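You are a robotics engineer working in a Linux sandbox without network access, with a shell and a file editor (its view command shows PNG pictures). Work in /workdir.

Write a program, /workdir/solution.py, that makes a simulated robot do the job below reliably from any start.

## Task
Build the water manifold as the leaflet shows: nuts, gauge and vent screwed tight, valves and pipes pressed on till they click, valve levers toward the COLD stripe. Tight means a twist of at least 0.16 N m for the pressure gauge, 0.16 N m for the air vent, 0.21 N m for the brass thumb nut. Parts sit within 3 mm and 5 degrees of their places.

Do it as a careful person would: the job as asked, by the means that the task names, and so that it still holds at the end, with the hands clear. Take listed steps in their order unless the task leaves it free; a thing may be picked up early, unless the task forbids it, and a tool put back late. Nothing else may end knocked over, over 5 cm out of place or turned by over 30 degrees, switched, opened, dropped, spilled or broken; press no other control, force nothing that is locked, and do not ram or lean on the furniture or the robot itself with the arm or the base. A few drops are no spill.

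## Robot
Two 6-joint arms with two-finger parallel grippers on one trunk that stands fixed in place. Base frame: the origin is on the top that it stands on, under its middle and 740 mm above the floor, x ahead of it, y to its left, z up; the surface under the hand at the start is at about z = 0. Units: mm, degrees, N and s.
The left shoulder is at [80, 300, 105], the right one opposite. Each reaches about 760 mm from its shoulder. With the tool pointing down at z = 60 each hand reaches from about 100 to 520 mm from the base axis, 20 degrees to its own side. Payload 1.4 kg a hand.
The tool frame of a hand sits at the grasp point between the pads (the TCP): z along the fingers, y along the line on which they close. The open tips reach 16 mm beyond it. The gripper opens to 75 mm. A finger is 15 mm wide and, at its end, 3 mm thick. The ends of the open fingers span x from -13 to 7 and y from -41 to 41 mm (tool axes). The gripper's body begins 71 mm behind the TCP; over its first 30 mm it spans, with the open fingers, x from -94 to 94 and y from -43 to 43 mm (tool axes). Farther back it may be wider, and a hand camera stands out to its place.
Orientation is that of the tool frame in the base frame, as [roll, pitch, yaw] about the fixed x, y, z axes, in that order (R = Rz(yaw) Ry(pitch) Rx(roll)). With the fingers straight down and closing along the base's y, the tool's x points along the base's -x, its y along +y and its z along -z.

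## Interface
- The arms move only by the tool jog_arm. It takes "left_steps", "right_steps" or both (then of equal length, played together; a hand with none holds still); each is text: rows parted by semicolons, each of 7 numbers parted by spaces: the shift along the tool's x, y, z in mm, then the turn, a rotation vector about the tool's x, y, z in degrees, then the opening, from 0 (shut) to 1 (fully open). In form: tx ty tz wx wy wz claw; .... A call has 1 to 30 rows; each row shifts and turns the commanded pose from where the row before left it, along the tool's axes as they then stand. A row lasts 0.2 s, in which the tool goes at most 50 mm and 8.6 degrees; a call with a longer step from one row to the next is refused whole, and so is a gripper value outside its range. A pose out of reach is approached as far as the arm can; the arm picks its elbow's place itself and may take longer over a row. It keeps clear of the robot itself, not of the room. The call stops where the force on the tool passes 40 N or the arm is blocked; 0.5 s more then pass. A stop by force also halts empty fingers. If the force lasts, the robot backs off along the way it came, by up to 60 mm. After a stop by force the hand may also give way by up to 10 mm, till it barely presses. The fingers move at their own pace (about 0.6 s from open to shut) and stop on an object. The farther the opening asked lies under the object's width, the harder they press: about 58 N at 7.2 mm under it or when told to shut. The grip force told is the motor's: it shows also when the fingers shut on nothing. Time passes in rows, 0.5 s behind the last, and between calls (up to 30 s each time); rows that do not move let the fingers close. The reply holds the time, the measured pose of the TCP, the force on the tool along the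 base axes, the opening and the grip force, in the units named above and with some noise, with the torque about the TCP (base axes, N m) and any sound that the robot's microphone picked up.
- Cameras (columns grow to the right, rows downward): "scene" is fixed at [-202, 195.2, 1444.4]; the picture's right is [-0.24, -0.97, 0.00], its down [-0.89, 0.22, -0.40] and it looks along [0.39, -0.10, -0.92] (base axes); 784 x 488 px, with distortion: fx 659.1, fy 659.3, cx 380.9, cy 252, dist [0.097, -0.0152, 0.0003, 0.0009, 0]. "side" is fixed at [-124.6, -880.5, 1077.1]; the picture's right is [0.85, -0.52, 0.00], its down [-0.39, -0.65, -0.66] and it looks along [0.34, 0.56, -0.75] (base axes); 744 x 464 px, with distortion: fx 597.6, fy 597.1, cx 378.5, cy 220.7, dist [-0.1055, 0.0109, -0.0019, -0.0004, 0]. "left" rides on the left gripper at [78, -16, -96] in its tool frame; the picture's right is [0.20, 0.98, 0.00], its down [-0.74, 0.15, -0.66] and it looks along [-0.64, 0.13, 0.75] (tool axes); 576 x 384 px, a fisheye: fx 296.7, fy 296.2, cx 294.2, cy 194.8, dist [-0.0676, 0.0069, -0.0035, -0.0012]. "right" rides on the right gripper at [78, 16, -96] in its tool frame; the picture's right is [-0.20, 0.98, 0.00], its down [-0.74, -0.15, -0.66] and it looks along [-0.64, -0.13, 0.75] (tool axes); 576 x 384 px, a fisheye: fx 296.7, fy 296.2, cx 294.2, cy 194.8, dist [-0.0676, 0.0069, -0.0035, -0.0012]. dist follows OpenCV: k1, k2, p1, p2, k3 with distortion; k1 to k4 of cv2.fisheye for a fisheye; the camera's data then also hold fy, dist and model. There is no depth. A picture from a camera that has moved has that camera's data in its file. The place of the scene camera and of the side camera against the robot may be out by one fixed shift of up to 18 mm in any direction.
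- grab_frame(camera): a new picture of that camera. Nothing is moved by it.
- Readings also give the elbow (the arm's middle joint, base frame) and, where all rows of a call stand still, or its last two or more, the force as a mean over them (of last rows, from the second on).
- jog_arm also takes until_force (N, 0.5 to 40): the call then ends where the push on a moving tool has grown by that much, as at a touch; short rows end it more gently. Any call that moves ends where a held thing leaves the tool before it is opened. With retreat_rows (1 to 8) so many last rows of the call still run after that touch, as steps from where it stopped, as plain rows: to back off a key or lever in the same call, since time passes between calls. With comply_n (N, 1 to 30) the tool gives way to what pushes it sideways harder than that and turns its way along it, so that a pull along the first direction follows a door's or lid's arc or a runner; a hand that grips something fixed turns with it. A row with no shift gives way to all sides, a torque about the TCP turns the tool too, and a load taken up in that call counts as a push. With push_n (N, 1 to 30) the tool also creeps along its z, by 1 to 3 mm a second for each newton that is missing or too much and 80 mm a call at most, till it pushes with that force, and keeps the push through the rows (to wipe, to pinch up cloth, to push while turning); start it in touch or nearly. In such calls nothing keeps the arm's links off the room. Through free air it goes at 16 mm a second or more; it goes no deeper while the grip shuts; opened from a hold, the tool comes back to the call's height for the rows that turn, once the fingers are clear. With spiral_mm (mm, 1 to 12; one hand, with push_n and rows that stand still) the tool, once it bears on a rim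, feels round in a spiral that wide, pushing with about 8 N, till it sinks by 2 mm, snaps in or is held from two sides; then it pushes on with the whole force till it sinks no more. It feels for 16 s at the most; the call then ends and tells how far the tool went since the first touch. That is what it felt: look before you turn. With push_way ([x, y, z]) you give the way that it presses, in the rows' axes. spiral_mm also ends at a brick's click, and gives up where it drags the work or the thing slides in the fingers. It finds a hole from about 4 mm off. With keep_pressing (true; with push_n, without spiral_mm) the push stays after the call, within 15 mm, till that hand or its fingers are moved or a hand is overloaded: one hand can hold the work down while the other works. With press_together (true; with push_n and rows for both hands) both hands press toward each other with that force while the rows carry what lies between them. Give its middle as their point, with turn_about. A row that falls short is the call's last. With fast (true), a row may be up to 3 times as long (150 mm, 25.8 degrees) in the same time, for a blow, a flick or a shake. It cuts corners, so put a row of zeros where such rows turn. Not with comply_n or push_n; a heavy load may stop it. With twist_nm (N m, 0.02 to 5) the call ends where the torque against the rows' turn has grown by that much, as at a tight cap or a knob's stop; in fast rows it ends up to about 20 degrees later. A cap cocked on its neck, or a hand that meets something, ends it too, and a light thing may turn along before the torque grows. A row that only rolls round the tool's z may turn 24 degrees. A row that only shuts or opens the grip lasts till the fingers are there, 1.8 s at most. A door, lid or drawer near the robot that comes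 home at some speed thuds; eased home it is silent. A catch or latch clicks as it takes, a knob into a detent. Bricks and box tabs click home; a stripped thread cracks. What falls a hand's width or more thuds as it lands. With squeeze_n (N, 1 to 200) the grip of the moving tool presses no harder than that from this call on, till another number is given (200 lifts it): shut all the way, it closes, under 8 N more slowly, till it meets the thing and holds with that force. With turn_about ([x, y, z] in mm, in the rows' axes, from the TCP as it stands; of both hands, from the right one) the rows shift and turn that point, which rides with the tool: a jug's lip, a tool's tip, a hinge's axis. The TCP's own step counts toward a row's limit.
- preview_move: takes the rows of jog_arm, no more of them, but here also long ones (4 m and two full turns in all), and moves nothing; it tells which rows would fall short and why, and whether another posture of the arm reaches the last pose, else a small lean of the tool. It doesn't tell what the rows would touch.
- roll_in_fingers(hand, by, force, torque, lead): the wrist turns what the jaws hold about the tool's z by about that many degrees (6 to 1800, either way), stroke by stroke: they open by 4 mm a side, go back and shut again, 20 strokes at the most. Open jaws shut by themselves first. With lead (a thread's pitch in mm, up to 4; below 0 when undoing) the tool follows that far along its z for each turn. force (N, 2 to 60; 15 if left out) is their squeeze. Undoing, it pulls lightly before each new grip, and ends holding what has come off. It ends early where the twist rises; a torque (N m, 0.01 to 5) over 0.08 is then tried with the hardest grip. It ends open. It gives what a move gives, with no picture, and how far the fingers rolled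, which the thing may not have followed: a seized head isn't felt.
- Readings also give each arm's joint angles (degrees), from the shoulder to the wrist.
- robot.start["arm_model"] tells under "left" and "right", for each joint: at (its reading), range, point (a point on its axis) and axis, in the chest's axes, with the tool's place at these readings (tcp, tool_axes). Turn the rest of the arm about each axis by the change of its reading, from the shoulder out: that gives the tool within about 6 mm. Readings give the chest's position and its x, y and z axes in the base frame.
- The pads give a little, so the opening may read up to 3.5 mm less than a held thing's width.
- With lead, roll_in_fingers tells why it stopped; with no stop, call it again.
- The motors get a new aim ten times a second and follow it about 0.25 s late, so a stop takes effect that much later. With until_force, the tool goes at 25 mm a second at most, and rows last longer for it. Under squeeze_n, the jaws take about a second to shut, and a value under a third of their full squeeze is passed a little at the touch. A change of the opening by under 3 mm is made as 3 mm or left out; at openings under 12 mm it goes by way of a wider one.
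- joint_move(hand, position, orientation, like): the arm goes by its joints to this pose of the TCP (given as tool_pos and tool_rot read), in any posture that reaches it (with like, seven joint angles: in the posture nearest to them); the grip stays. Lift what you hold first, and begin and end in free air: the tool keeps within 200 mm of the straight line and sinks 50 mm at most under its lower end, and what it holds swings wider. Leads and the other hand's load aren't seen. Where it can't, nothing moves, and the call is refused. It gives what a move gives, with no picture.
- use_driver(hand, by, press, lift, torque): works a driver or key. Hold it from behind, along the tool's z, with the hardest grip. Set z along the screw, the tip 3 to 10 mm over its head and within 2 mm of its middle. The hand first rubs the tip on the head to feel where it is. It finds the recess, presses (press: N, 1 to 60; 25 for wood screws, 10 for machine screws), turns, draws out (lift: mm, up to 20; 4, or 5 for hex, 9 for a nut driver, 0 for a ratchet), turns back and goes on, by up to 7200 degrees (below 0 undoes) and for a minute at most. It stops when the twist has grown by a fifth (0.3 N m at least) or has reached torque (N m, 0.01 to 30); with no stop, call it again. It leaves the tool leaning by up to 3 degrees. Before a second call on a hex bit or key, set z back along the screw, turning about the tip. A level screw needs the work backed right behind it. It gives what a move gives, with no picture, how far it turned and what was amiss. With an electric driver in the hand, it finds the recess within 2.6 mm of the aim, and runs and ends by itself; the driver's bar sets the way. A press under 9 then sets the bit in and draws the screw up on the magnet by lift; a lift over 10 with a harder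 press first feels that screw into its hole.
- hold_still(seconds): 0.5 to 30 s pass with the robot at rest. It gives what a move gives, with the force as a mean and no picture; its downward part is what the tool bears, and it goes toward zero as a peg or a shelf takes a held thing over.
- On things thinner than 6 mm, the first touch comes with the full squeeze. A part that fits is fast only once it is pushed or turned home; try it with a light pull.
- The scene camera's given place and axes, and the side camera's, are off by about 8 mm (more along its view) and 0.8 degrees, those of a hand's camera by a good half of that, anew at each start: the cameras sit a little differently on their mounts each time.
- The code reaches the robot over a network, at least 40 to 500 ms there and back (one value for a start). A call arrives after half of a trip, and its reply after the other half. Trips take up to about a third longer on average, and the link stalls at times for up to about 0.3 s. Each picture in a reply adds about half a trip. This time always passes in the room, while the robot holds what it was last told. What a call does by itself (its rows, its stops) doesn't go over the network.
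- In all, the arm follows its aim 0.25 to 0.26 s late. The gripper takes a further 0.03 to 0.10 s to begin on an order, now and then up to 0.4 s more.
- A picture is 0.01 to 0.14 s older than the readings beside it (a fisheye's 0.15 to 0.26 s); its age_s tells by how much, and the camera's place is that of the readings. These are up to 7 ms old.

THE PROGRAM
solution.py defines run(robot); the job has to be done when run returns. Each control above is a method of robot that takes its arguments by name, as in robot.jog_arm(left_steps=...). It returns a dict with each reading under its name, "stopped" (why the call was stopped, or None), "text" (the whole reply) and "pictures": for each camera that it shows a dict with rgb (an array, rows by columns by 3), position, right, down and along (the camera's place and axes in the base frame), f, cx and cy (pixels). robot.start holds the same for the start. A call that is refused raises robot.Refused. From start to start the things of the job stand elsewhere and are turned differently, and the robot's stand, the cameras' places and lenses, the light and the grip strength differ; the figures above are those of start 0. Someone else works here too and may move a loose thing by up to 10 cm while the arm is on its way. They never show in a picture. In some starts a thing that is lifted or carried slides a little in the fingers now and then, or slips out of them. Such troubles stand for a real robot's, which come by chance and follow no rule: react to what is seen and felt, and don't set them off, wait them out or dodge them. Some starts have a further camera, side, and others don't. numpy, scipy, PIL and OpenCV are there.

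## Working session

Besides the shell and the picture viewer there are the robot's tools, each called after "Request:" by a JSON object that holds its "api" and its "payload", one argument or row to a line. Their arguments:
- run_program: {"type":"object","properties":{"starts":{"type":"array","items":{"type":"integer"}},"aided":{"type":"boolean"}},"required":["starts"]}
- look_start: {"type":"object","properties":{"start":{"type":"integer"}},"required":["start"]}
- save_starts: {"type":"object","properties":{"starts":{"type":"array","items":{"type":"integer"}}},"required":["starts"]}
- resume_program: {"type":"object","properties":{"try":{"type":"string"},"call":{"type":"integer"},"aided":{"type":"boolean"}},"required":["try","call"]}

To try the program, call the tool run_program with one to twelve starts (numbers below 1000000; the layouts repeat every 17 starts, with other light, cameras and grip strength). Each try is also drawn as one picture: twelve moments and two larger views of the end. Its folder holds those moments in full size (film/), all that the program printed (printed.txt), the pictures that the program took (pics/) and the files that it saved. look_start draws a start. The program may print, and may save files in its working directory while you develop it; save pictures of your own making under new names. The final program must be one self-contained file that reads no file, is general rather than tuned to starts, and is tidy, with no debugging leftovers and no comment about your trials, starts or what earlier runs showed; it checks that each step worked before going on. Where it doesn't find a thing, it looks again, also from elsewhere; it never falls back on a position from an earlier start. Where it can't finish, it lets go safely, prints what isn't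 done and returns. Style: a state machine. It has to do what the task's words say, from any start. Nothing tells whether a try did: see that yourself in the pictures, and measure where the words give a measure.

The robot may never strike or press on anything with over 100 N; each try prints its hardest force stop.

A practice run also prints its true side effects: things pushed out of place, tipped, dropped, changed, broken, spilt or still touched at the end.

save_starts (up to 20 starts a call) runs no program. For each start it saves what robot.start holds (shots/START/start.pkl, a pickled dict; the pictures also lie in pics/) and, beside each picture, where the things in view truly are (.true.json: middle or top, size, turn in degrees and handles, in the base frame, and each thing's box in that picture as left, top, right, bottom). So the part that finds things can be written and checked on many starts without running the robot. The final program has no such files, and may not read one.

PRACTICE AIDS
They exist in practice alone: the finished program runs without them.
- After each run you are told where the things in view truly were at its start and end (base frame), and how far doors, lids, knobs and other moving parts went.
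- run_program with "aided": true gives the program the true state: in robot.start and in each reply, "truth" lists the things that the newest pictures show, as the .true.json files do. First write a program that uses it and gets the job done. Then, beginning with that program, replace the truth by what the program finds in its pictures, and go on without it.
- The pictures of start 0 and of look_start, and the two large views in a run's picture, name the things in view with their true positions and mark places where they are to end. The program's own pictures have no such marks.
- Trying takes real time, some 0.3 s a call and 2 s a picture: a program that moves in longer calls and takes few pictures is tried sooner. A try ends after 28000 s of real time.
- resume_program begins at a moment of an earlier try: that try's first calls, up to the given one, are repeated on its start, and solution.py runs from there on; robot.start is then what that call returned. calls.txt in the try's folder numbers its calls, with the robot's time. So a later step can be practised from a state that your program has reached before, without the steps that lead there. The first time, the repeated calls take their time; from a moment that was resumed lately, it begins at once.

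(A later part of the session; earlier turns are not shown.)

```bash
cd /workdir; for n in 320 321 322 323 324 325; do echo "=== $n"; grep -E "##|DROP|pinch|GIVEUP|took|admit|placed\?|   ! " runs/021_start$n/say.txt | grep -v "dropped on purpose" | awk '/DROP/{d=1} d' | sed 's/Setback //; s/ fit [0-9.]* share [0-9.]*//; s/ F \[.*//; s/shutoff //' | grep -v "heard" | cut -c1-190; done | head -230
```

```text
=== 320
[340]    DROP red valve [-61.5, -1.9, 114.6]
[350]    #43 admit red valve [230.0, -19.4, 41.2] rel [-66.6, -0.5, 41.2] q0.15 tilt 135 rest False truth ('red valve', [-0.0, 0.4, 0.8], -1.0, 44)
[354]    pinch ('right', 'w', 25.0, 'tilt', 38, 'at', [230.4, -16.1, 47.6], 'leeway', 0.0)
[373]    #45 took q0.64 [229.1, -28.7, 47.6] width 23.8
[398]    #48 admit red valve [386.3, -547.3, 14.4] rel [68.5, -534.1, 14.4] q0.81 tilt 89 rest True truth ('red valve', [1.7, 1.3, -3.4], 65.0, 90)
[413]    #49 took q0.81 [385.8, -547.5, 12.6] width 37.2
[447]    #52 took q0.70 [311.3, -546.9, 12.4] width 37.2
[478]    #55 took q0.72 [268.6, -453.7, 29.2] width 24.2
[485]    DROP red valve [-81.9, -9.8, 129.9]
[494]    #57 admit red valve [252.9, -34.1, 16.6] rel [-44.3, -16.1, 16.6] q0.20 tilt 91 rest False truth ('red valve', [2.1, 3.1, 8.4], 92.0, 90)
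[499]    #58 admit vent [256.1, -32.7, 16.6] rel [-41.1, -14.8, 16.6] q0.57 tilt 97 rest False truth ('air vent', [213.9, -567.3, -1.6], -118.0, 90)
[504]    #59 admit red valve [249.5, -32.7, 17.1] rel [-47.7, -14.6, 17.1] q0.61 tilt 90 rest False truth ('red valve', [5.5, 1.7, 7.9], 92.0, 90)
[538]    #62 took q0.63 [254.3, -33.3, 30.5] width 55.7
[560]    #65 admit nut [529.3, 319.5, 12.6] rel [245.8, 326.3, 12.6] q0.53 tilt 90 rest True truth ('brass thumb nut', [-76.3, 57.5, -5.6], -4.0, 0)
[585]   ## the red valve gets no nearer to its seat 
[614]    #72 took q0.78 [227.4, -625.7, 13.1] width 55.7
[644]    #75 took q0.79 [255.9, -421.8, 13.1] width 37.2
[676]    #78 took q0.71 [334.2, -556.0, 29.2] width 24.2
[699]    placed? fit 0.69 n118 share 0.78 vis 1.00 [-0.3, -0.9, 1.8, -0.3, 0.1, -0.1] turned 0 fast True
[723]    #83 took q0.73 [624.7, -499.3, 15.0] width 55.7
[751]    #86 took q0.69 [450.3, -144.6, 11.9] width 37.2
[781]    #89 took q0.71 [355.1, -556.2, 29.3] width 24.2
[791]    DROP red valve [29.1, -26.3, 119.0]
[799]    #91 admit nut [451.0, 378.2, 7.1] rel [169.3, 387.5, 7.1] q0.25 tilt 0 rest True truth ('brass thumb nut', [2.0, -1.2, -0.1], -4.0, 0)
[805]    #92 admit clamp [340.4, -61.7, 11.9] rel [41.6, -47.8, 11.9] q0.12 tilt 0 rest False truth ('clamp bar', [137.6, 445.7, 6.1], 109.0, 11)
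[822]    #94 admit nut [677.9, 146.6, 6.7] rel [387.0, 147.1, 6.7] q0.67 tilt 0 rest True truth ('brass thumb nut', [0.1, -0.6, 0.3], 107.0, 0)
[828]    #95 admit red valve [353.3, -18.3, 33.6] rel [56.1, -4.9, 33.6] q0.39 tilt 50 rest False truth ('red valve', [-0.3, -0.7, 2.4], -91.0, 138)
[828]    #95 admit clamp [337.9, 35.5, 11.9] rel [42.9, 49.4, 11.9] q0.15 tilt 0 rest False truth ('clamp bar', [-65.9, 368.5, -5.9], 48.0, 0)
[832]    #96 admit red valve [540.3, 321.5, 17.4] rel [256.3, 327.3, 17.4] q0.72 tilt 100 rest False truth ('red valve', [-5.3, -2.5, 1.6], 121.0, 90)
[864]    #99 took q0.84 [353.2, -20.4, 36.7] width 37.2
[895]    #102 took q0.64 [329.3, -554.9, 28.6] width 24.2
[905]    DROP red valve [-60.0, -20.2, 142.3]
[913]    #104 admit red valve [261.0, -20.4, 17.9] rel [-36.1, -3.4, 17.9] q0.18 tilt 88 rest False truth ('red valve', [-0.0, 0.4, -0.9], -86.0, 90)
[913]    #104 admit clamp [302.9, 21.2, 20.6] rel [7.4, 36.5, 20.6] q0.13 tilt 15 rest False truth ('clamp bar', [-30.9, 382.8, -14.6], 48.0, 0)
[919]    #105 admit red valve [260.7, -20.2, 19.0] rel [-36.5, -3.2, 19.0] q0.60 tilt 89 rest False truth ('red valve', [0.3, 0.2, -2.0], -86.0, 90)
[933]    #106 admit red valve [259.6, -17.4, 18.6] rel [-37.4, -0.3, 18.6] q0.51 tilt 89 rest False truth ('red valve', [1.4, -2.6, -1.6], -86.0, 90)
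[956]   ## the fingers did not get hold of the red valve 
[981]   ## the fingers did not get hold of the red valve 
[992]   ## the red valve gets no nearer to its seat 
[1010]    #112 admit nut [453.8, 377.9, 7.1] rel [172.0, 387.0, 7.1] q0.66 tilt 0 rest True truth ('brass thumb nut', [-0.8, -0.9, -0.1], -4.0, 0)
[1017]    #112 took q0.74 [535.6, 318.9, 20.7] width 24.0
[1023]    #114 admit clamp [297.2, 40.8, 26.6] rel [2.5, 56.3, 26.6] q0.19 tilt 14 rest False truth ('clamp bar', [-25.2, 363.2, -20.6], 48.0, 0)
[1038]    #115 admit clamp [238.9, 46.0, 11.5] rel [-55.6, 63.8, 11.5] q0.25 tilt 1 rest False truth ('clamp bar', [33.1, 358.0, -5.5], 48.0, 0)
[1047]    #115 took q0.73 [246.6, 113.7, 28.5] width 36.7
[1066]   ## the red valve is upside down 
[1095]    #120 took q0.65 [404.1, 217.0, 28.2] width 37.2
[1102]    #122 admit clamp [340.2, -40.6, 11.5] rel [42.8, -26.7, 11.5] q0.17 tilt 1 rest False truth ('clamp bar', [137.8, 424.6, 6.5], 109.0, 11)
[1102]    #122 admit clamp [252.6, 50.6, 19.8] rel [-41.2, 67.7, 19.8] q0.13 tilt 3 rest False truth ('clamp bar', [19.4, 353.4, -13.8], 48.0, 0)
[1132]    #123 took q0.67 [248.8, 113.4, 11.9] width 37.2
[1160]    #126 took q0.69 [446.8, -138.7, 28.9] width 24.2
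=== 321
[256]    DROP vent [90.5, 12.2, 123.2]
[266]    #31 admit vent [332.3, -16.5, 20.8] rel [65.8, 7.3, 20.8] q0.14 tilt 90 rest False truth ('air vent', [0.7, 1.5, 0.2], 3.0, 90)
[273]    pinch ('left', 'w', 55.0, 'tilt', 25, 'at', [320.8, -14.9, 33.9], 'leeway', 0.0)
[295]    #33 took q0.70 [332.5, -15.7, 20.7] width 55.0
[329]    #36 took q0.82 [193.5, 439.3, 18.8] width 28.8
[355]    #39 took q0.85 [180.3, 433.6, 19.3] width 28.5
[391]    #42 took q0.83 [212.5, -102.8, 27.4] width 29.0
[396]    DROP vent [-65.4, 28.1, 151.8]
[406]    #44 admit vent [334.7, 100.9, 32.0] rel [-51.6, 10.1, 32.0] q0.21 tilt 1 rest False truth ('air vent', [-0.7, 1.1, 2.0], -91.0, 0)
[435]    #46 took q0.70 [333.8, 101.8, 33.9] width 29.0
[458]   ## the vent gets no nearer to its seat 
[477]    #51 took q0.84 [210.8, -101.5, 27.9] width 28.5
[498]    placed? fit 0.65 n115 share 0.83 vis 1.00 [-0.5, -0.2, 1.9, -0.1, -0.1, 0.2] turned 205 fast False
[574]    ! ['screw_down', 'stroke', 'sweep'] stopped in row 7 (right hand): the torque grew by the amount asked; the commanded pose is now the measured one
[580]    ! ['screw_down', 'stroke', 'sweep'] stopped in row 5 (right hand): the torque grew by the amount asked; the commanded pose is now the measured one
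[584]    ! ['screw_down', 'stroke', 'sweep'] stopped in row 5 (right hand): the torque grew by the amount asked; the commanded pose is now the measured one
[590]    ! ['screw_down', 'stroke', 'sweep'] stopped in row 5 (right hand): the torque grew by the amount asked; the commanded pose is now the measured one
[594]    placed? fit 0.66 n101 share 0.73 vis 1.00 [0.4, -0.0, 0.6, -0.1, 0.2, -0.0] turned 1092 fast True
[614]    #57 took q0.78 [293.8, -351.8, 17.9] width 38.5
[620]    DROP gauge [100.3, -0.2, 122.7]
[629]    #59 admit gauge [320.8, 26.0, 35.0] rel [23.3, -3.5, 35.0] q0.12 tilt 151 rest False truth ('pressure gauge', [1.2, 5.0, -11.0], -36.0, 180)
[635]    #60 admit gauge [321.3, 29.7, 21.5] rel [19.6, -3.0, 21.5] q0.55 tilt 179 rest False truth ('pressure gauge', [0.7, 1.3, 2.5], -36.0, 180)
[635]    pinch ('left', 'w', 39.0, 'tilt', 15, 'at', [324.0, 29.8, 28.5], 'leeway', 0.0)
[661]   ## the fingers did not get hold of the gauge 
[668]    #62 admit gauge [321.7, 31.6, 21.6] rel [17.8, -2.6, 21.6] q0.47 tilt 179 rest False truth ('pressure gauge', [0.3, -0.6, 2.4], -36.0, 180)
[668]    pinch ('right', 'w', 22.0, 'tilt', 18, 'at', [323.2, 31.5, 41.6], 'leeway', 0.0)
[695]    #63 took q0.47 [321.7, 31.6, 21.6] width 18.5
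[738]    #67 took q0.63 [170.8, 102.9, 17.5] width 38.8
[769]    #70 admit gauge [325.7, -285.0, 12.7] rel [334.3, -0.1, 12.7] q0.70 tilt 81 rest False truth ('pressure gauge', [-0.7, -0.0, 7.3], 179.0, 90)
[783]    #71 took q0.70 [325.7, -284.3, 19.1] width 39.2
[813]    #74 took q0.74 [188.0, 178.1, 18.4] width 39.0
[818]    DROP gauge [82.1, 0.1, 119.5]
[912]    #87 admit clamp [316.0, 218.7, 20.5] rel [-169.3, -7.4, 20.5] q0.10 tilt 14 rest False truth ('clamp bar', [253.0, 232.3, -14.5], -124.0, 0)
[930]    #90 admit gauge [563.3, 234.2, 17.2] rel [-183.7, 240.0, 17.2] q0.39 tilt 47 rest False truth ('pressure gauge', [-240.3, -236.2, 8.8], 174.0, 90)
[935]    #91 admit clamp [390.4, 123.8, 16.9] rel [-74.1, 66.5, 16.9] q0.20 tilt 90 rest False truth ('clamp bar', [178.6, 327.2, -10.9], -124.0, 0)
[935]    #91 admit clamp [390.2, 44.3, 16.9] rel [5.4, 66.0, 16.9] q0.14 tilt 90 rest False truth ('clamp bar', [178.8, 406.7, -10.9], -124.0, 0)
[935]    #91 admit clamp [304.9, 64.5, 19.6] rel [-15.2, -19.2, 19.6] q0.10 tilt 16 rest False truth ('clamp bar', [264.1, 386.5, -13.6], -124.0, 0)
[935]    #91 admit gauge [678.1, 556.4, 19.0] rel [-505.3, 356.2, 19.0] q0.25 tilt 57 rest False truth ('pressure gauge', [-355.1, -558.4, 7.0], 174.0, 90)
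[935]   ## the gauge is not made out 
[946]    #92 admit nut [459.2, 210.8, 6.8] rel [-160.8, 135.7, 6.8] q0.82 tilt 0 rest True truth ('brass thumb nut', [-0.2, -0.8, 0.2], -53.0, 0)
[946]   ## the gauge is not made out 
[952]   ## the gauge is not made out 
[958]   ## the gauge is not made out 
[965]    #95 admit clamp [376.5, 48.9, 17.1] rel [0.7, 52.3, 17.1] q0.53 tilt 90 rest False truth ('clamp bar', [192.5, 402.1, -11.1], -124.0, 0)
[965]   ## the gauge is not made out 
[992]    #97 admit nut [460.3, 210.2, 6.9] rel [-160.2, 136.9, 6.9] q0.69 tilt 0 rest True truth ('brass thumb nut', [-1.3, -0.2, 0.1], -53.0, 0)
[999]    #98 admit gauge [328.1, -1.9, 26.7] rel [51.3, 3.6, 26.7] q0.29 tilt 90 rest False truth ('pressure gauge', [-5.1, -0.1, -0.7], 174.0, 90)
[1012]    #99 admit gauge [323.4, -1.6, 26.4] rel [51.0, -1.1, 26.4] q0.66 tilt 91 rest False truth ('pressure gauge', [-0.4, -0.4, -0.4], 174.0, 90)
[1035]   ## the fingers did not get hold of the gauge 
[1040]   ## the gauge is not made out 
[1054]   ## the gauge is not made out 
[1054]    GIVEUP
[1077]    #103 took q0.75 [116.2, -122.1, 12.1] width 37.2
[1111]    #106 took q0.79 [344.1, 298.2, 15.0] width 37.5
[1139]    #109 took q0.69 [408.1, 383.8, 29.0] width 24.2
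[1145]    DROP red valve [-38.5, 4.2, 126.2]
=== 322
[376]    DROP nut [-39.3, 18.3, 127.4]
[383]    #46 admit nut [305.6, 87.8, 16.4] rel [-55.9, 5.7, 16.4] q0.14 tilt 143 rest False truth ('brass thumb nut', [-0.6, -1.8, -3.4], -88.0, 180)
[386]    #47 admit nut [305.3, 86.5, 10.6] rel [-54.6, 5.5, 10.6] q0.86 tilt 10 rest False truth ('brass thumb nut', [-0.3, -0.5, 2.4], -88.0, 180)
[386]    pinch ('left', 'w', 28.0, 'tilt', 8, 'at', [303.1, 88.3, 26.5], 'leeway', 5.0)
[409]   ## the fingers did not get hold of the nut 
[432]    #50 took q0.86 [304.8, 86.9, 11.8] width 25.2
[456]    #53 took q0.77 [441.9, 228.5, 6.9] width 26.7
[461]    DROP nut [-46.0, -14.4, 118.3]
[468]    #55 admit nut [319.4, 52.7, 11.0] rel [-21.3, 20.8, 11.0] q0.12 tilt 165 rest False truth ('brass thumb nut', [-7.4, 5.3, 8.0], -98.0, 90)
[473]    #56 admit nut [517.6, -185.9, 5.2] rel [209.5, 228.1, 5.2] q0.49 tilt 88 rest False truth ('brass thumb nut', [-205.6, 243.9, 13.8], -98.0, 90)
[473]    #56 admit nut [317.4, 56.9, 17.5] rel [-25.4, 18.7, 17.5] q0.48 tilt 132 rest False truth ('brass thumb nut', [-5.4, 1.1, 1.5], -98.0, 90)
[473]    pinch None
[473]   ## there is no way to grip the nut 
[487]    #57 admit nut [318.7, 61.4, 11.2] rel [-30.0, 19.8, 11.2] q0.56 tilt 66 rest False truth ('brass thumb nut', [-6.7, -3.4, 7.8], -98.0, 90)
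[487]    #57 admit clamp [570.6, -49.2, 35.7] rel [70.9, 275.8, 35.7] q0.28 tilt 31 rest False truth ('clamp bar', [-104.6, 519.2, -29.7], 18.0, 0)
[487]    pinch None
[487]   ## there is no way to grip the nut 
[498]    #58 admit clamp [463.3, 472.4, 8.0] rel [-446.3, 148.6, 8.0] q0.87 tilt 103 rest False truth ('clamp bar', [2.7, -2.4, -2.0], 18.0, 0)
[504]    #58 took q0.83 [581.6, 420.1, 7.1] width 26.0
[510]    DROP nut [-95.4, -21.0, 127.3]
[520]    #60 admit blue valve [504.7, -164.9, 12.0] rel [189.0, 214.3, 12.0] q0.61 tilt 89 rest True truth ('blue valve', [-0.7, -1.1, -1.0], 65.0, 90)
[524]    #61 admit gauge [290.1, 112.7, 25.6] rel [-80.2, -10.7, 25.6] q0.11 tilt 92 rest False truth ('pressure gauge', [273.9, -570.7, 0.4], -91.0, 0)
[529]    #62 admit nut [309.8, 54.6, 11.4] rel [-22.8, 11.2, 11.4] q0.62 tilt 83 rest True truth ('brass thumb nut', [2.2, 3.4, 7.6], -98.0, 90)
[549]    #65 admit vent [298.4, 83.3, 24.9] rel [-51.1, -1.3, 24.9] q0.33 tilt 70 rest False truth ('air vent', [89.6, -311.3, -9.9], -46.0, 90)
[564]    pinch ('right', 'w', 27.0, 'tilt', 9, 'at', [308.0, 57.9, 25.7], 'leeway', 2.5)
[586]    #68 took q0.86 [312.0, 57.2, 18.0] width 25.0
[610]    #71 admit clamp [342.6, -47.9, 12.0] rel [78.3, 47.9, 12.0] q0.21 tilt 0 rest False truth ('clamp bar', [123.4, 517.9, -6.0], 18.0, 0)
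[627]    #72 took q0.73 [431.9, -99.5, 13.2] width 25.2
[667]   ## the fingers did not get hold of the clamp 
[673]    #77 admit clamp [465.3, 471.2, 6.7] rel [-445.2, 150.7, 6.7] q0.81 tilt 0 rest True truth ('clamp bar', [0.7, -1.2, -0.7], 18.0, 0)
[684]    #78 took q0.81 [466.0, 470.2, 5.9] width 21.0
[692]    DROP clamp [67.5, 19.0, 121.9]
[706]    #81 admit clamp [333.2, -29.9, 11.8] rel [60.7, 37.8, 11.8] q0.27 tilt 0 rest False truth ('clamp bar', [-25.2, 0.9, 41.2], 177.0, 90)
[712]    #82 admit clamp [319.6, -13.9, 11.9] rel [45.2, 23.6, 11.9] q0.43 tilt 0 rest False truth ('clamp bar', [-11.6, -15.1, 41.1], 177.0, 90)
[722]    #83 admit clamp [307.0, -32.2, 11.8] rel [64.0, 11.8, 11.8] q0.32 tilt 0 rest False truth ('clamp bar', [1.0, 3.2, 41.2], 177.0, 90)
[722]    #83 admit clamp [288.2, 39.3, 52.2] rel [-6.8, -9.8, 52.2] q0.36 tilt 131 rest False truth ('clamp bar', [19.8, -68.3, 0.8], 177.0, 90)
[722]    pinch ('right', 'w', 22.0, 'tilt', 6, 'at', [374.8, -13.3, 25.9], 'leeway', 5.0)
[735]    pinch None
[735]   ## there is no way to grip the clamp 
[775]   ## the fingers did not get hold of the clamp 
[779]    #88 admit clamp [579.8, -50.8, 35.5] rel [72.2, 285.0, 35.5] q0.29 tilt 30 rest False truth ('clamp bar', [-271.8, 22.8, 17.5], 176.0, 90)
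[787]    #89 admit clamp [309.9, 57.6, 35.2] rel [-25.8, 11.2, 35.2] q0.16 tilt 31 rest False truth ('clamp bar', [-1.9, -85.6, 17.8], 176.0, 90)
[798]   ## the fingers did not get hold of the clamp 
[802]    #90 admit clamp [575.9, -49.2, 35.2] rel [70.7, 281.1, 35.2] q0.25 tilt 29 rest False truth ('clamp bar', [-267.9, 21.2, 17.8], 176.0, 90)
[820]    #92 took q0.62 [306.9, 508.8, 6.6] width 21.0
[827]    DROP clamp [-101.0, 2.1, 140.9]
[836]    #94 admit clamp [356.1, 34.6, 23.0] rel [-4.6, 58.3, 23.0] q0.26 tilt 52 rest False truth ('clamp bar', [-48.1, -62.6, 30.0], 177.0, 90)
[841]    #95 admit clamp [288.9, 134.6, 5.1] rel [-102.0, -12.8, 5.1] q0.14 tilt 70 rest False truth ('clamp bar', [15.1, 3.4, 47.9], -93.0, 150)
[841]   ## the clamp is not made out 
[848]    #96 admit clamp [304.1, 138.2, 52.8] rel [-106.2, 2.3, 52.8] q0.41 tilt 31 rest False truth ('clamp bar', [-0.1, -0.2, 0.2], -93.0, 150)
[868]    #97 took q0.64 [303.8, 138.6, 53.2] width 21.2
[873]    DROP clamp [-33.7, -2.7, 119.3]
[880]    #99 admit clamp [574.6, -135.9, 35.5] rel [157.4, 283.1, 35.5] q0.48 tilt 30 rest False truth ('clamp bar', [-266.6, 107.9, 17.5], 177.0, 90)
[918]    #103 admit gauge [590.2, 135.3, 20.4] rel [-114.2, 288.3, 20.4] q0.21 tilt 90 rest True truth ('pressure gauge', [-26.2, -593.3, 5.6], -91.0, 0)
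[923]    #104 admit clamp [353.4, 57.1, 17.4] rel [-27.1, 54.6, 17.4] q0.17 tilt 90 rest False truth ('clamp bar', [-54.4, 32.9, 30.6], 91.0, 0)
[934]   ## the clamp is not made out 
[938]    #106 admit clamp [594.8, -44.9, 59.8] rel [65.6, 299.8, 59.8] q0.33 tilt 91 rest False truth ('clamp bar', [-286.8, 16.9, -6.8], 177.0, 90)
[938]   ## the clamp is not made out 
[949]    #107 admit clamp [387.9, 53.8, 41.2] rel [-25.0, 89.2, 41.2] q0.33 tilt 31 rest False truth ('clamp bar', [-88.9, 36.2, 6.8], 91.0, 0)
[949]    #107 admit clamp [601.6, 125.7, 6.1] rel [-105.1, 300.0, 6.1] q0.40 tilt 1 rest True truth ('clamp bar', [-302.6, -35.7, 41.9], 91.0, 0)
[949]   ## the clamp is not made out 
[956]    #108 admit clamp [318.8, -42.6, 5.7] rel [73.9, 23.9, 5.7] q0.66 tilt 0 rest True truth ('clamp bar', [-10.8, 14.6, 47.3], 177.0, 90)
[970]    #109 admit clamp [277.8, -13.7, 11.9] rel [46.6, -18.2, 11.9] q0.65 tilt 0 rest False truth ('clamp bar', [30.2, -14.3, 41.1], 177.0, 90)
[978]    #110 admit clamp [350.9, -31.1, 12.4] rel [61.2, 55.5, 12.4] q0.55 tilt 3 rest False truth ('clamp bar', [-42.9, 3.1, 40.6], 177.0, 90)
[992]   ## the clamp is not made out 
[1023]    #115 admit clamp [346.2, 39.6, 12.0] rel [-9.3, 48.1, 12.0] q0.23 tilt 1 rest False truth ('clamp bar', [-47.2, 50.4, 36.0], 91.0, 0)
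[1023]    #115 admit clamp [569.9, -141.3, 53.0] rel [162.9, 278.6, 53.0] q0.34 tilt 55 rest False truth ('clamp bar', [-261.9, 113.3, -0.0], 177.0, 90)
[1034]    #117 admit vent [307.7, -252.3, 13.6] rel [283.9, 20.9, 13.6] q0.53 tilt 92 rest True truth ('air vent', [80.3, 24.3, 1.4], -46.0, 90)
[1064]    #123 admit nut [314.3, -259.5, 14.0] rel [290.8, 27.7, 14.0] q0.51 tilt 90 rest True truth ('brass thumb nut', [118.7, 159.5, -1.0], 169.0, 90)
[1073]    #125 admit clamp [315.3, 6.4, 5.9] rel [25.1, 18.6, 5.9] q0.16 tilt 0 rest True truth ('clamp bar', [-7.3, -34.4, 47.1], 177.0, 90)
[1091]    #127 admit clamp [318.5, 198.3, 20.3] rel [-166.8, 14.4, 20.3] q0.10 tilt 14 rest False truth ('clamp bar', [-19.5, -108.3, 27.7], 91.0, 0)
[1108]    #130 admit clamp [301.3, 91.7, 12.4] rel [-59.6, 1.2, 12.4] q0.15 tilt 5 rest False truth ('clamp bar', [-2.3, -1.7, 35.6], 91.0, 0)
[1108]    #130 admit clamp [332.1, -40.5, 11.7] rel [71.3, 37.1, 11.7] q0.14 tilt 0 rest False truth ('clamp bar', [-24.1, 12.5, 41.3], 177.0, 90)
[1116]   ## the clamp is not made out 
[1122]   ## the clamp is not made out 
[1130]    #133 admit clamp [320.0, -10.8, 12.7] rel [42.1, 23.9, 12.7] q0.23 tilt 0 rest False truth ('clamp bar', [-12.0, -17.2, 40.3], 177.0, 90)
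[1138]    #134 admit clamp [308.5, -25.6, 35.9] rel [57.4, 13.0, 35.9] q0.42 tilt 146 rest False truth ('clamp bar', [-0.5, -2.4, 17.1], 177.0, 90)
[1167]   ## the fingers did not get hold of the clamp 
=== 323
[286]    DROP blue valve [98.3, 33.0, 124.3]
[294]    #36 admit gauge [310.4, -264.1, 20.6] rel [299.4, 3.4, 20.6] q0.34 tilt 90 rest True truth ('pressure gauge', [7.6, 30.1, -2.6], -51.0, 0)
[323]    #41 admit gauge [149.3, -962.4, 18.8] rel [1003.7, -129.1, 18.8] q0.21 tilt 58 rest False truth ('pressure gauge', [168.7, 728.4, -0.8], -51.0, 0)
[328]    #42 admit clamp [304.9, 60.2, 11.8] rel [-24.4, -15.3, 11.8] q0.08 tilt 1 rest False truth ('clamp bar', [157.1, 59.8, -5.8], -22.0, 0)
[328]    #42 admit clamp [388.3, 1.3, 26.3] rel [31.0, 70.5, 26.3] q0.09 tilt 14 rest False truth ('clamp bar', [73.7, 118.7, -20.3], -22.0, 0)
[332]    #43 admit blue valve [313.5, -46.0, 23.4] rel [81.4, -2.3, 23.4] q0.17 tilt 120 rest False truth ('blue valve', [-3.5, 0.0, 12.6], -6.0, 51)
[337]    pinch ('right', 'w', 25.0, 'tilt', 18, 'at', [304.5, -23.0, 54.7], 'leeway', 2.5)
[350]    #45 took q0.57 [310.2, -48.4, 33.6] width 22.6
[385]    #49 took q0.56 [219.2, -282.5, 28.7] width 37.1
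[417]    #52 took q0.70 [464.7, 257.6, 12.6] width 37.3
[443]    #55 took q0.64 [183.5, 577.7, 28.6] width 24.3
[448]    DROP blue valve [-79.8, -25.5, 145.9]
[456]    #57 admit blue valve [323.0, 12.1, 15.9] rel [22.9, 4.8, 15.9] q0.22 tilt 95 rest False truth ('blue valve', [-0.0, -0.1, 1.1], 0.0, 90)
[456]    #57 admit gauge [586.0, -96.1, 20.5] rel [120.3, 271.9, 20.5] q0.26 tilt 89 rest True truth ('pressure gauge', [-268.0, -137.9, -2.5], -51.0, 0)
[460]    #58 admit clamp [302.9, 53.3, 26.4] rel [-17.4, -17.0, 26.4] q0.16 tilt 14 rest False truth ('clamp bar', [159.1, 66.7, -20.4], -22.0, 0)
[460]    #58 admit blue valve [322.8, 12.3, 17.0] rel [22.8, 4.5, 17.0] q0.46 tilt 90 rest False truth ('blue valve', [0.2, -0.3, -0.0], 0.0, 90)
[460]    pinch ('left', 'w', 55.0, 'tilt', 30, 'at', [322.5, 12.4, 32.1], 'leeway', 2.5)
[468]   ## the blue valve gets no nearer to its seat 
[490]    #61 took q0.64 [322.6, 11.7, 18.1] width 55.7
[520]    #64 took q0.62 [169.1, 115.8, 11.9] width 37.3
[545]    #67 took q0.65 [185.6, 578.0, 28.2] width 24.2
[563]   ## the blue valve is upside down 
[590]    #72 took q0.58 [425.4, 276.9, 28.9] width 37.0
[595]    ! ['go_above', 'go', 'follow'] stopped in row 18 (left hand): the held thing left the tool; the commanded pose is now the measured one
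[595]   ## the left arm did not get there: stopped in row 18 (left hand): the held thing left the tool; the commanded pose is now the measured one 
[603]    #74 admit blue valve [297.0, 292.9, 10.9] rel [-256.3, -32.1, 10.9] q0.53 tilt 90 rest True truth ('blue valve', [1.0, 0.1, 0.1], 117.0, 90)
[618]    #75 took q0.71 [137.2, -48.6, 12.3] width 55.7
[622]    #77 admit vent [290.3, 290.6, 15.2] rel [-253.7, -38.7, 15.2] q0.46 tilt 91 rest True truth ('air vent', [46.7, -660.6, -0.2], 118.0, 90)
[643]    #78 took q0.75 [195.7, 98.4, 12.7] width 37.3
[654]    #80 admit blue valve [298.3, 293.9, 13.3] rel [-257.3, -30.9, 13.3] q0.71 tilt 89 rest True truth ('blue valve', [-0.3, -0.9, -2.3], 117.0, 90)
[679]    #81 took q0.51 [384.8, 336.5, 11.7] width 37.3
[696]   ## the blue valve gets no nearer to its seat 
[711]    #85 took q0.71 [296.7, 292.9, 11.5] width 37.1
[738]    #88 took q0.64 [262.4, 381.2, 29.0] width 23.4
[754]   ## the blue valve is upside down 
[784]    #93 took q0.60 [405.8, 276.6, 28.6] width 37.1
[819]    ! ['pick', 'take', 'glide'] stopped in row 5 (left hand): the held thing left the tool; the commanded pose is now the measured one
[819]   ## the blue valve does not come up 
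[828]    #97 admit blue valve [319.2, 374.5, 11.3] rel [-338.8, -13.0, 11.3] q0.55 tilt 90 rest True truth ('blue valve', [1.8, 0.5, -0.3], 33.0, 90)
[848]    #98 took q0.74 [252.3, -477.2, 14.5] width 37.1
[882]    #101 took q0.69 [287.0, 305.8, 29.1] width 23.4
[898]    placed? fit 0.61 n119 share 0.74 vis 1.00 [-0.3, -0.6, 1.5, 0.2, -0.1, 0.6] turned 0 fast True
```

```bash
cd /workdir; wc -l src/*.py; ls runs | tail -15; cat build.py
```

```text
   125 src/01_geometry.py
   125 src/02_arm.py
   346 src/03_vision.py
   241 src/04_parts.py
   182 src/05_terrain.py
   314 src/06_hand.py
   215 src/07_recognition.py
   369 src/08_bench.py
   320 src/09_planning.py
   239 src/10_skills.py
   256 src/11_joints.py
   379 src/12_machine.py
  3111 total
020_start309
020_start310
020_start311
021_start320
021_start321
021_start322
021_start323
021_start324
021_start325
021_start326
021_start327
021_start328
021_start329
021_start330
021_start331
import glob,sys
def build(extra=(),out='/workdir/solution.py'):
    s=''.join(open(f).read() for f in sorted(glob.glob('/workdir/src/[0-9]*.py'))+list(extra))
    open(out,'w').write(s)
if __name__=='__main__':
    build(out='/workdir/tools/S.py')
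    if len(sys.argv)>1: build([] if sys.argv[1]=='final' else ['/workdir/exp/'+a+'.py' for a in sys.argv[1:]])
```

```bash
cd /workdir; cat src/07_recognition.py
```

```text
# ------------------------------------------------------------------------------- recognition

SPIRAL = np.arange(1500) + 0.5
TUMBLES = turn("z", 222.49 * SPIRAL) @ turn("y", np.degrees(np.arccos(1 - SPIRAL / 750))) @ turn("z", 149.12 * SPIRAL)
NUDGES = np.array([twist([0, 0, 0, *nudge]) for nudge in grid(*[(-7, 0, 7)] * 3)])


def square(size):
    return np.ones((size, size), np.uint8)


def shoulder_range(places):
    return np.minimum(*(norm(places[..., :2] - shoulder(side)[:2]) for side in SIDE.values()))


def in_workspace(places):
    return (places[..., 0] > 20) & (shoulder_range(places) < 740) & (shoulder_range(places) > 80)


class Evidence:
    """For each colour, how much each pixel of a view speaks for or against a part being there."""

    def __init__(self, view):
        chances = view.chances.copy()
        brass = cv2.add(view.chances[..., BRASS], view.chances[..., COPPER] // 2)
        chances[..., BRASS] = cv2.morphologyEx(brass, cv2.MORPH_CLOSE, square(5))
        chances[..., RED:COPPER] = cv2.dilate(chances[..., RED:COPPER], square(3))
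        chances = chances / np.float32(255)
        self.view, self.wood = view, chances[..., WOOD]
        self.votes = 1.4 * chances - 0.4 - 0.6 * self.wood[..., None] * (1 - chances)
        self.votes[..., GREY] += 0.5 * self.wood + 0.3 * chances[..., BLACK]
        shade = sigmoid((view.tone[2] - 0.7 - np.log(view.rgb[..., 1] + np.float32(4))) / 0.1)
        self.votes[..., BLACK] = np.maximum(self.votes[..., BLACK], 1.2 * shade * self.wood - 1)
        self.open = view.inside(np.moveaxis(np.indices(self.wood.shape)[::-1], 0, -1), 1)
        self.hide(~self.open | view.mask(view.cover, 4))
        self.uncovered, self.raw_votes = self.open.copy(), self.votes.copy()

    def hide(self, mask):
        self.open &= ~mask
        self.votes[mask] = 0

    def show(self, mask):
        """Counts pixels again whose known bodies are in fact covered by a part."""
        mask = mask & self.uncovered
        self.open |= mask
        self.votes[mask] = self.raw_votes[mask]

    def explain(self, bodies):
        """Sets aside the colours of known bodies, but not those of what may lie on them."""
        mask = self.view.mask(bodies, 2)
        self.open &= ~mask
        self.votes[mask] = self.votes[mask].clip(0)
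        for colour in range(GREY, COPPER + 1):
            own = [([solid for solid in solids if solid.colour == colour], T) for solids, T in bodies]
            self.votes[self.view.mask(own, 3), colour] = 0

    def seeds(self, colour, reach):
        """Pixel places spread over the patches of one colour that lie on the table within reach."""
        patch = (self.votes[..., colour] > 0.2).astype(np.uint8)
        if colour in (BLACK, GREY):
            patch = cv2.morphologyEx(cv2.morphologyEx(patch, cv2.MORPH_CLOSE, square(3)), cv2.MORPH_OPEN, square(3))
        _, labels, stats, centres = cv2.connectedComponentsWithStats(patch)
        sizes = norm(self.view.on_level(centres, 15.0) - self.view.eye) / self.view.focal[0]
        found = []
        for k in np.flatnonzero(stats[1:, 4] * sizes[1:] ** 2 > (80 if colour in NAMES else 150)) + 1:
            pixels = np.argwhere(labels == k)[:, ::-1].astype(np.float32)
            count = int(len(pixels) * sizes[k] ** 2 / 900)
            found.append(centres[k])
            if 1 < count < min(9, len(pixels)):
                cv2.setRNGSeed(0)
                found += list(cv2.kmeans(pixels, count, None, (3, 8, 1.0), 1, cv2.KMEANS_PP_CENTERS)[2])
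        found = np.array(found, float).reshape(-1, 2)
        places = self.view.on_level(found, 15.0)
        return found[(self.view.rays(found)[:, 2] < -0.3) & in_workspace(places)
                     & (norm(places - self.view.eye) < reach)]

    def weigh(self, kind, poses, offsets=np.zeros((1, 2)), most=220):
        """For each pose and each shift in the picture: the area that speaks for it, shows, and faces us."""
        step = slice(None, None, max(1, len(kind.skin.points) // most))
        skin, view = kind.skin, self.view
        points = apply(poses, skin.points[step])
        facing = (skin.normals[step] @ np.swapaxes(poses[:, :3, :3], 1, 2) * unit(view.eye - points)).sum(-1)
        weights = np.maximum(facing, 0) * skin.areas[step] * step.step
        if kind.radius < 50:
            ways = (apply(inv(poses), [view.eye])[:, 0] - kind.middle) @ Skin.WAYS.T
            weights *= np.array([skin.exposed(int(way))[step] for way in ways.argmax(1)])
        uv = (view.project(points)[:, None] + offsets[:, None] + 0.5).astype(np.int32)
        rows, columns = np.clip(uv[..., 1], 0, len(self.open) - 1), np.clip(uv[..., 0], 0, self.open.shape[1] - 1)
        votes = (self.votes[rows, columns, skin.colours[step]] * weights[:, None]).sum(-1)
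        return votes, (self.open[rows, columns] * weights[:, None]).sum(-1), weights.sum(-1)

    def guess(self, kind, seed, mark, rest):
        """The best pose of one rest that puts a mark near a seed, its votes, and their share of its area."""
        upright = abs(rest[2, 2]) > 0.99
        yaws = np.arange(0, 1 if kind.round and upright else 180 if kind is CLAMP else 360, kind.yaw_step)
        poses = turn("z", yaws) @ rest
        marks = apply(poses, [mark])[:, 0]
        place = self.view.on_level(seed, marks[0, 2])
        poses[:, :3, 3] += place - marks
        stride = 5.0 * self.view.focal[0] / norm(place - self.view.eye)
        for steps in ((-1, 0, 1), (-1.8, -1.2, -0.6, 0, 0.6, 1.2, 1.8)):
            offsets = grid(steps, steps) * stride
            votes, shown, whole = self.weigh(kind, poses, offsets)
            poses, (i, j) = poses[np.argsort(-votes.max(1))[:3]], np.unravel_index(votes.argmax(), votes.shape)
        moved = self.view.on_level(seed + offsets[j], place[2]) - place
        return shift(*moved) @ poses[0], votes[i, j], votes[i, j] / max(shown[i, j], 0.6 * whole[i])

    def tumbled(self, kind, seed, mark, heights):
        """The likeliest poses with a mark near a seed of a part that has fallen on or against other things."""
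        places = self.view.on_level(seed, np.arange(5.0, 90, 6))
        stride = 5.0 * self.view.focal[0] / norm(places[3] - self.view.eye)
        turns, hull = TUMBLES, thinned(kind.hull, 13) - mark
        for steps in ((-1.2, 0, 1.2), (-1.8, -1.2, -0.6, 0, 0.6, 1.2, 1.8)):
            points, offsets = apply(turns, hull)[:, None] + places[:, None], grid(steps, steps) * stride
            lowest = places[((points[..., 2] - heights[cells(points[..., :2])]).min(-1) > -4).argmax(1)]
            poses = shift(*lowest.T) @ turns @ shift(*np.negative(mark))
            votes = self.weigh(kind, poses, offsets, 110)[0]
            order = np.argsort(-votes.max(1))
            turns = (NUDGES[:, None] @ turns[order[:12]]).reshape(-1, 4, 4)
        found = []
        for k in order[:80]:
            T = shift(*(self.view.on_level(seed + offsets[votes[k].argmax()], lowest[k, 2]) - lowest[k])) @ poses[k]
            if len(found) < 4 and all(norm((T - other @ kind.likenesses)[:, :3, :3]).max(1).min() > 0.3
                                      for other in found):
                found.append(T)
        return found

    def on_wood(self, kind, T):
        """Whether a thing is ringed by the table, which the pictures on the leaflet are not."""
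        around = self.view.project(ring(kind.radius + 12, 0, 36, apply(T, kind.middle)))
        known = self.view.inside(around) & (sample(self.open.astype(np.uint8), around[None])[0] > 0)
        return known.sum() < 10 or sample(self.wood, around[None])[0, known].mean() > 0.3


class Sighting:
    """A part's fitted pose in a view, and how well the colours there bear it out."""

    def __init__(self, evidence, kind, found):
        self.kind, self.fit, self.pose = kind, found, found.pose
        self.centre = apply(found.pose, kind.middle)
        self.support, shown, whole = (float(x.flat[0]) for x in evidence.weigh(kind, found.pose[None], most=600))
        self.visible, self.share = shown / whole, self.support / max(shown, 0.5 * whole)
        nearness = min(1.0, (240 / norm(self.centre - evidence.view.eye)) ** 0.7)
        self.refuted = self.visible > 0.6 and self.share < 0.15 - 1.2 * (1 - nearness)
        self.quality = found.score * np.clip(self.share / 0.55, 0, 1) * min(1.0, 0.3 + self.visible) * nearness

    @property
    def worth(self):
        return self.support * self.fit.score ** 2

    @property
    def clear(self):
        return self.share > 0.38 and self.fit.score > 0.45

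    def confirms(self, part):
        """Whether this is a known part for sure. One that has just been set down needs less to show for it."""
        distance = norm(self.centre - part.centre)
        if part.handled and distance < 7:
            return self.share > 0.38 and self.fit.score > 0.36
        return self.share > 0.42 and self.fit.score > 0.6 and (part.kind is not CLAMP or distance < 7)


def examine(evidence, kind, T, others=(), reaches=(10, 6, 3, 2)):
    """Fits a loose part's outline from a rough pose."""
    height, lean = (5.0, 8.0) if kind in (CLAMP, VENT, GAUGE) or not kind.resting(T)[1] else (2.5, 3.0)
    prior = belief(T, (25, 25, height), (lean, lean, 15))
    return Sighting(evidence, kind, fit(evidence.view, kind.solids, T, prior, others, reaches))


def fit_plate(view, solids, T):
    """Fits the plate, with what is on it, from a pose that may be a few centimetres off."""
    poses, offsets = T @ turn("z", np.arange(-8, 9, 2.0)), grid(*[np.arange(-48, 49, 4.0)] * 2)
    votes = Evidence(view).weigh(PLATE, poses, offsets, 300)[0]
    i, j = np.unravel_index(votes.argmax(), votes.shape)
    T = shift(*(view.on_level(view.project(T[:3, 3]) + offsets[j], T[2, 3]) - T[:3, 3])) @ poses[i]
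    return fit(view, solids, T, belief(T, 30, 6), reaches=(25, 14, 8, 5, 3, 2, 2))


def recognise(evidence, kinds, others=(), reach=2500.0, fallen=(), heights=None):
    """All parts of these kinds that a view shows, the clearest first. They are hidden in the evidence.

    Parts of the fallen kinds may lie anyhow on these heights, but are rather taken to lie as usual,
    on the table or on the plate.
    """
    tried, sightings, view = [], [], evidence.view
    for colour in sorted({colour for kind in kinds for colour, _ in kind.marks}):
        marks = [(kind, mark) for kind in kinds for c, mark in kind.marks if c == colour]
        for seed in evidence.seeds(colour, reach):
            place = view.on_level(seed, 15.0)
            on_plate = heights is not None and abs(heights[cells(place[:2])] - PLATE_TOP) < 1
            guesses = [(kind, *evidence.guess(kind, seed, mark, shift(z=PLATE_TOP * on_plate) @ rest))
                       for kind, mark in marks for rest in kind.rests]
            starts = [(*g[:2], 1.0) for g in sorted((g for g in guesses if g[3] > 0.25), key=lambda g: -g[2])[:3]]
            if norm(place - view.eye) < 420:
                starts += [(kind, T, 0.85) for kind, mark in marks if kind in fallen
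                           for T in evidence.tumbled(kind, seed, mark, heights)]
            for kind, T, credit in starts:
                if not any(kind is other and max(gap(T, pose)) < 6 for other, pose in tried):
                    tried.append((kind, T))
                    sightings.append((credit, examine(evidence, kind, T, others, (8, 5, 3, 2))))
    found = []
    for _, sighting in sorted(sightings, key=lambda each: -each[0] * each[1].worth):
        sighting = Sighting(evidence, sighting.kind, sighting.fit)
        if sighting.clear and evidence.on_wood(sighting.kind, sighting.pose):
            found.append(sighting)
            evidence.hide(view.mask([(sighting.kind.solids, sighting.pose)], 2))
    return found


def spot_plate(views):
    """The plate's rough pose from the view that shows it best, or None."""
    found = [sighting for view in views for sighting in recognise(Evidence(view), [PLATE])]
    return levelled(max(found, key=lambda sighting: sighting.worth).pose) if found else None
```

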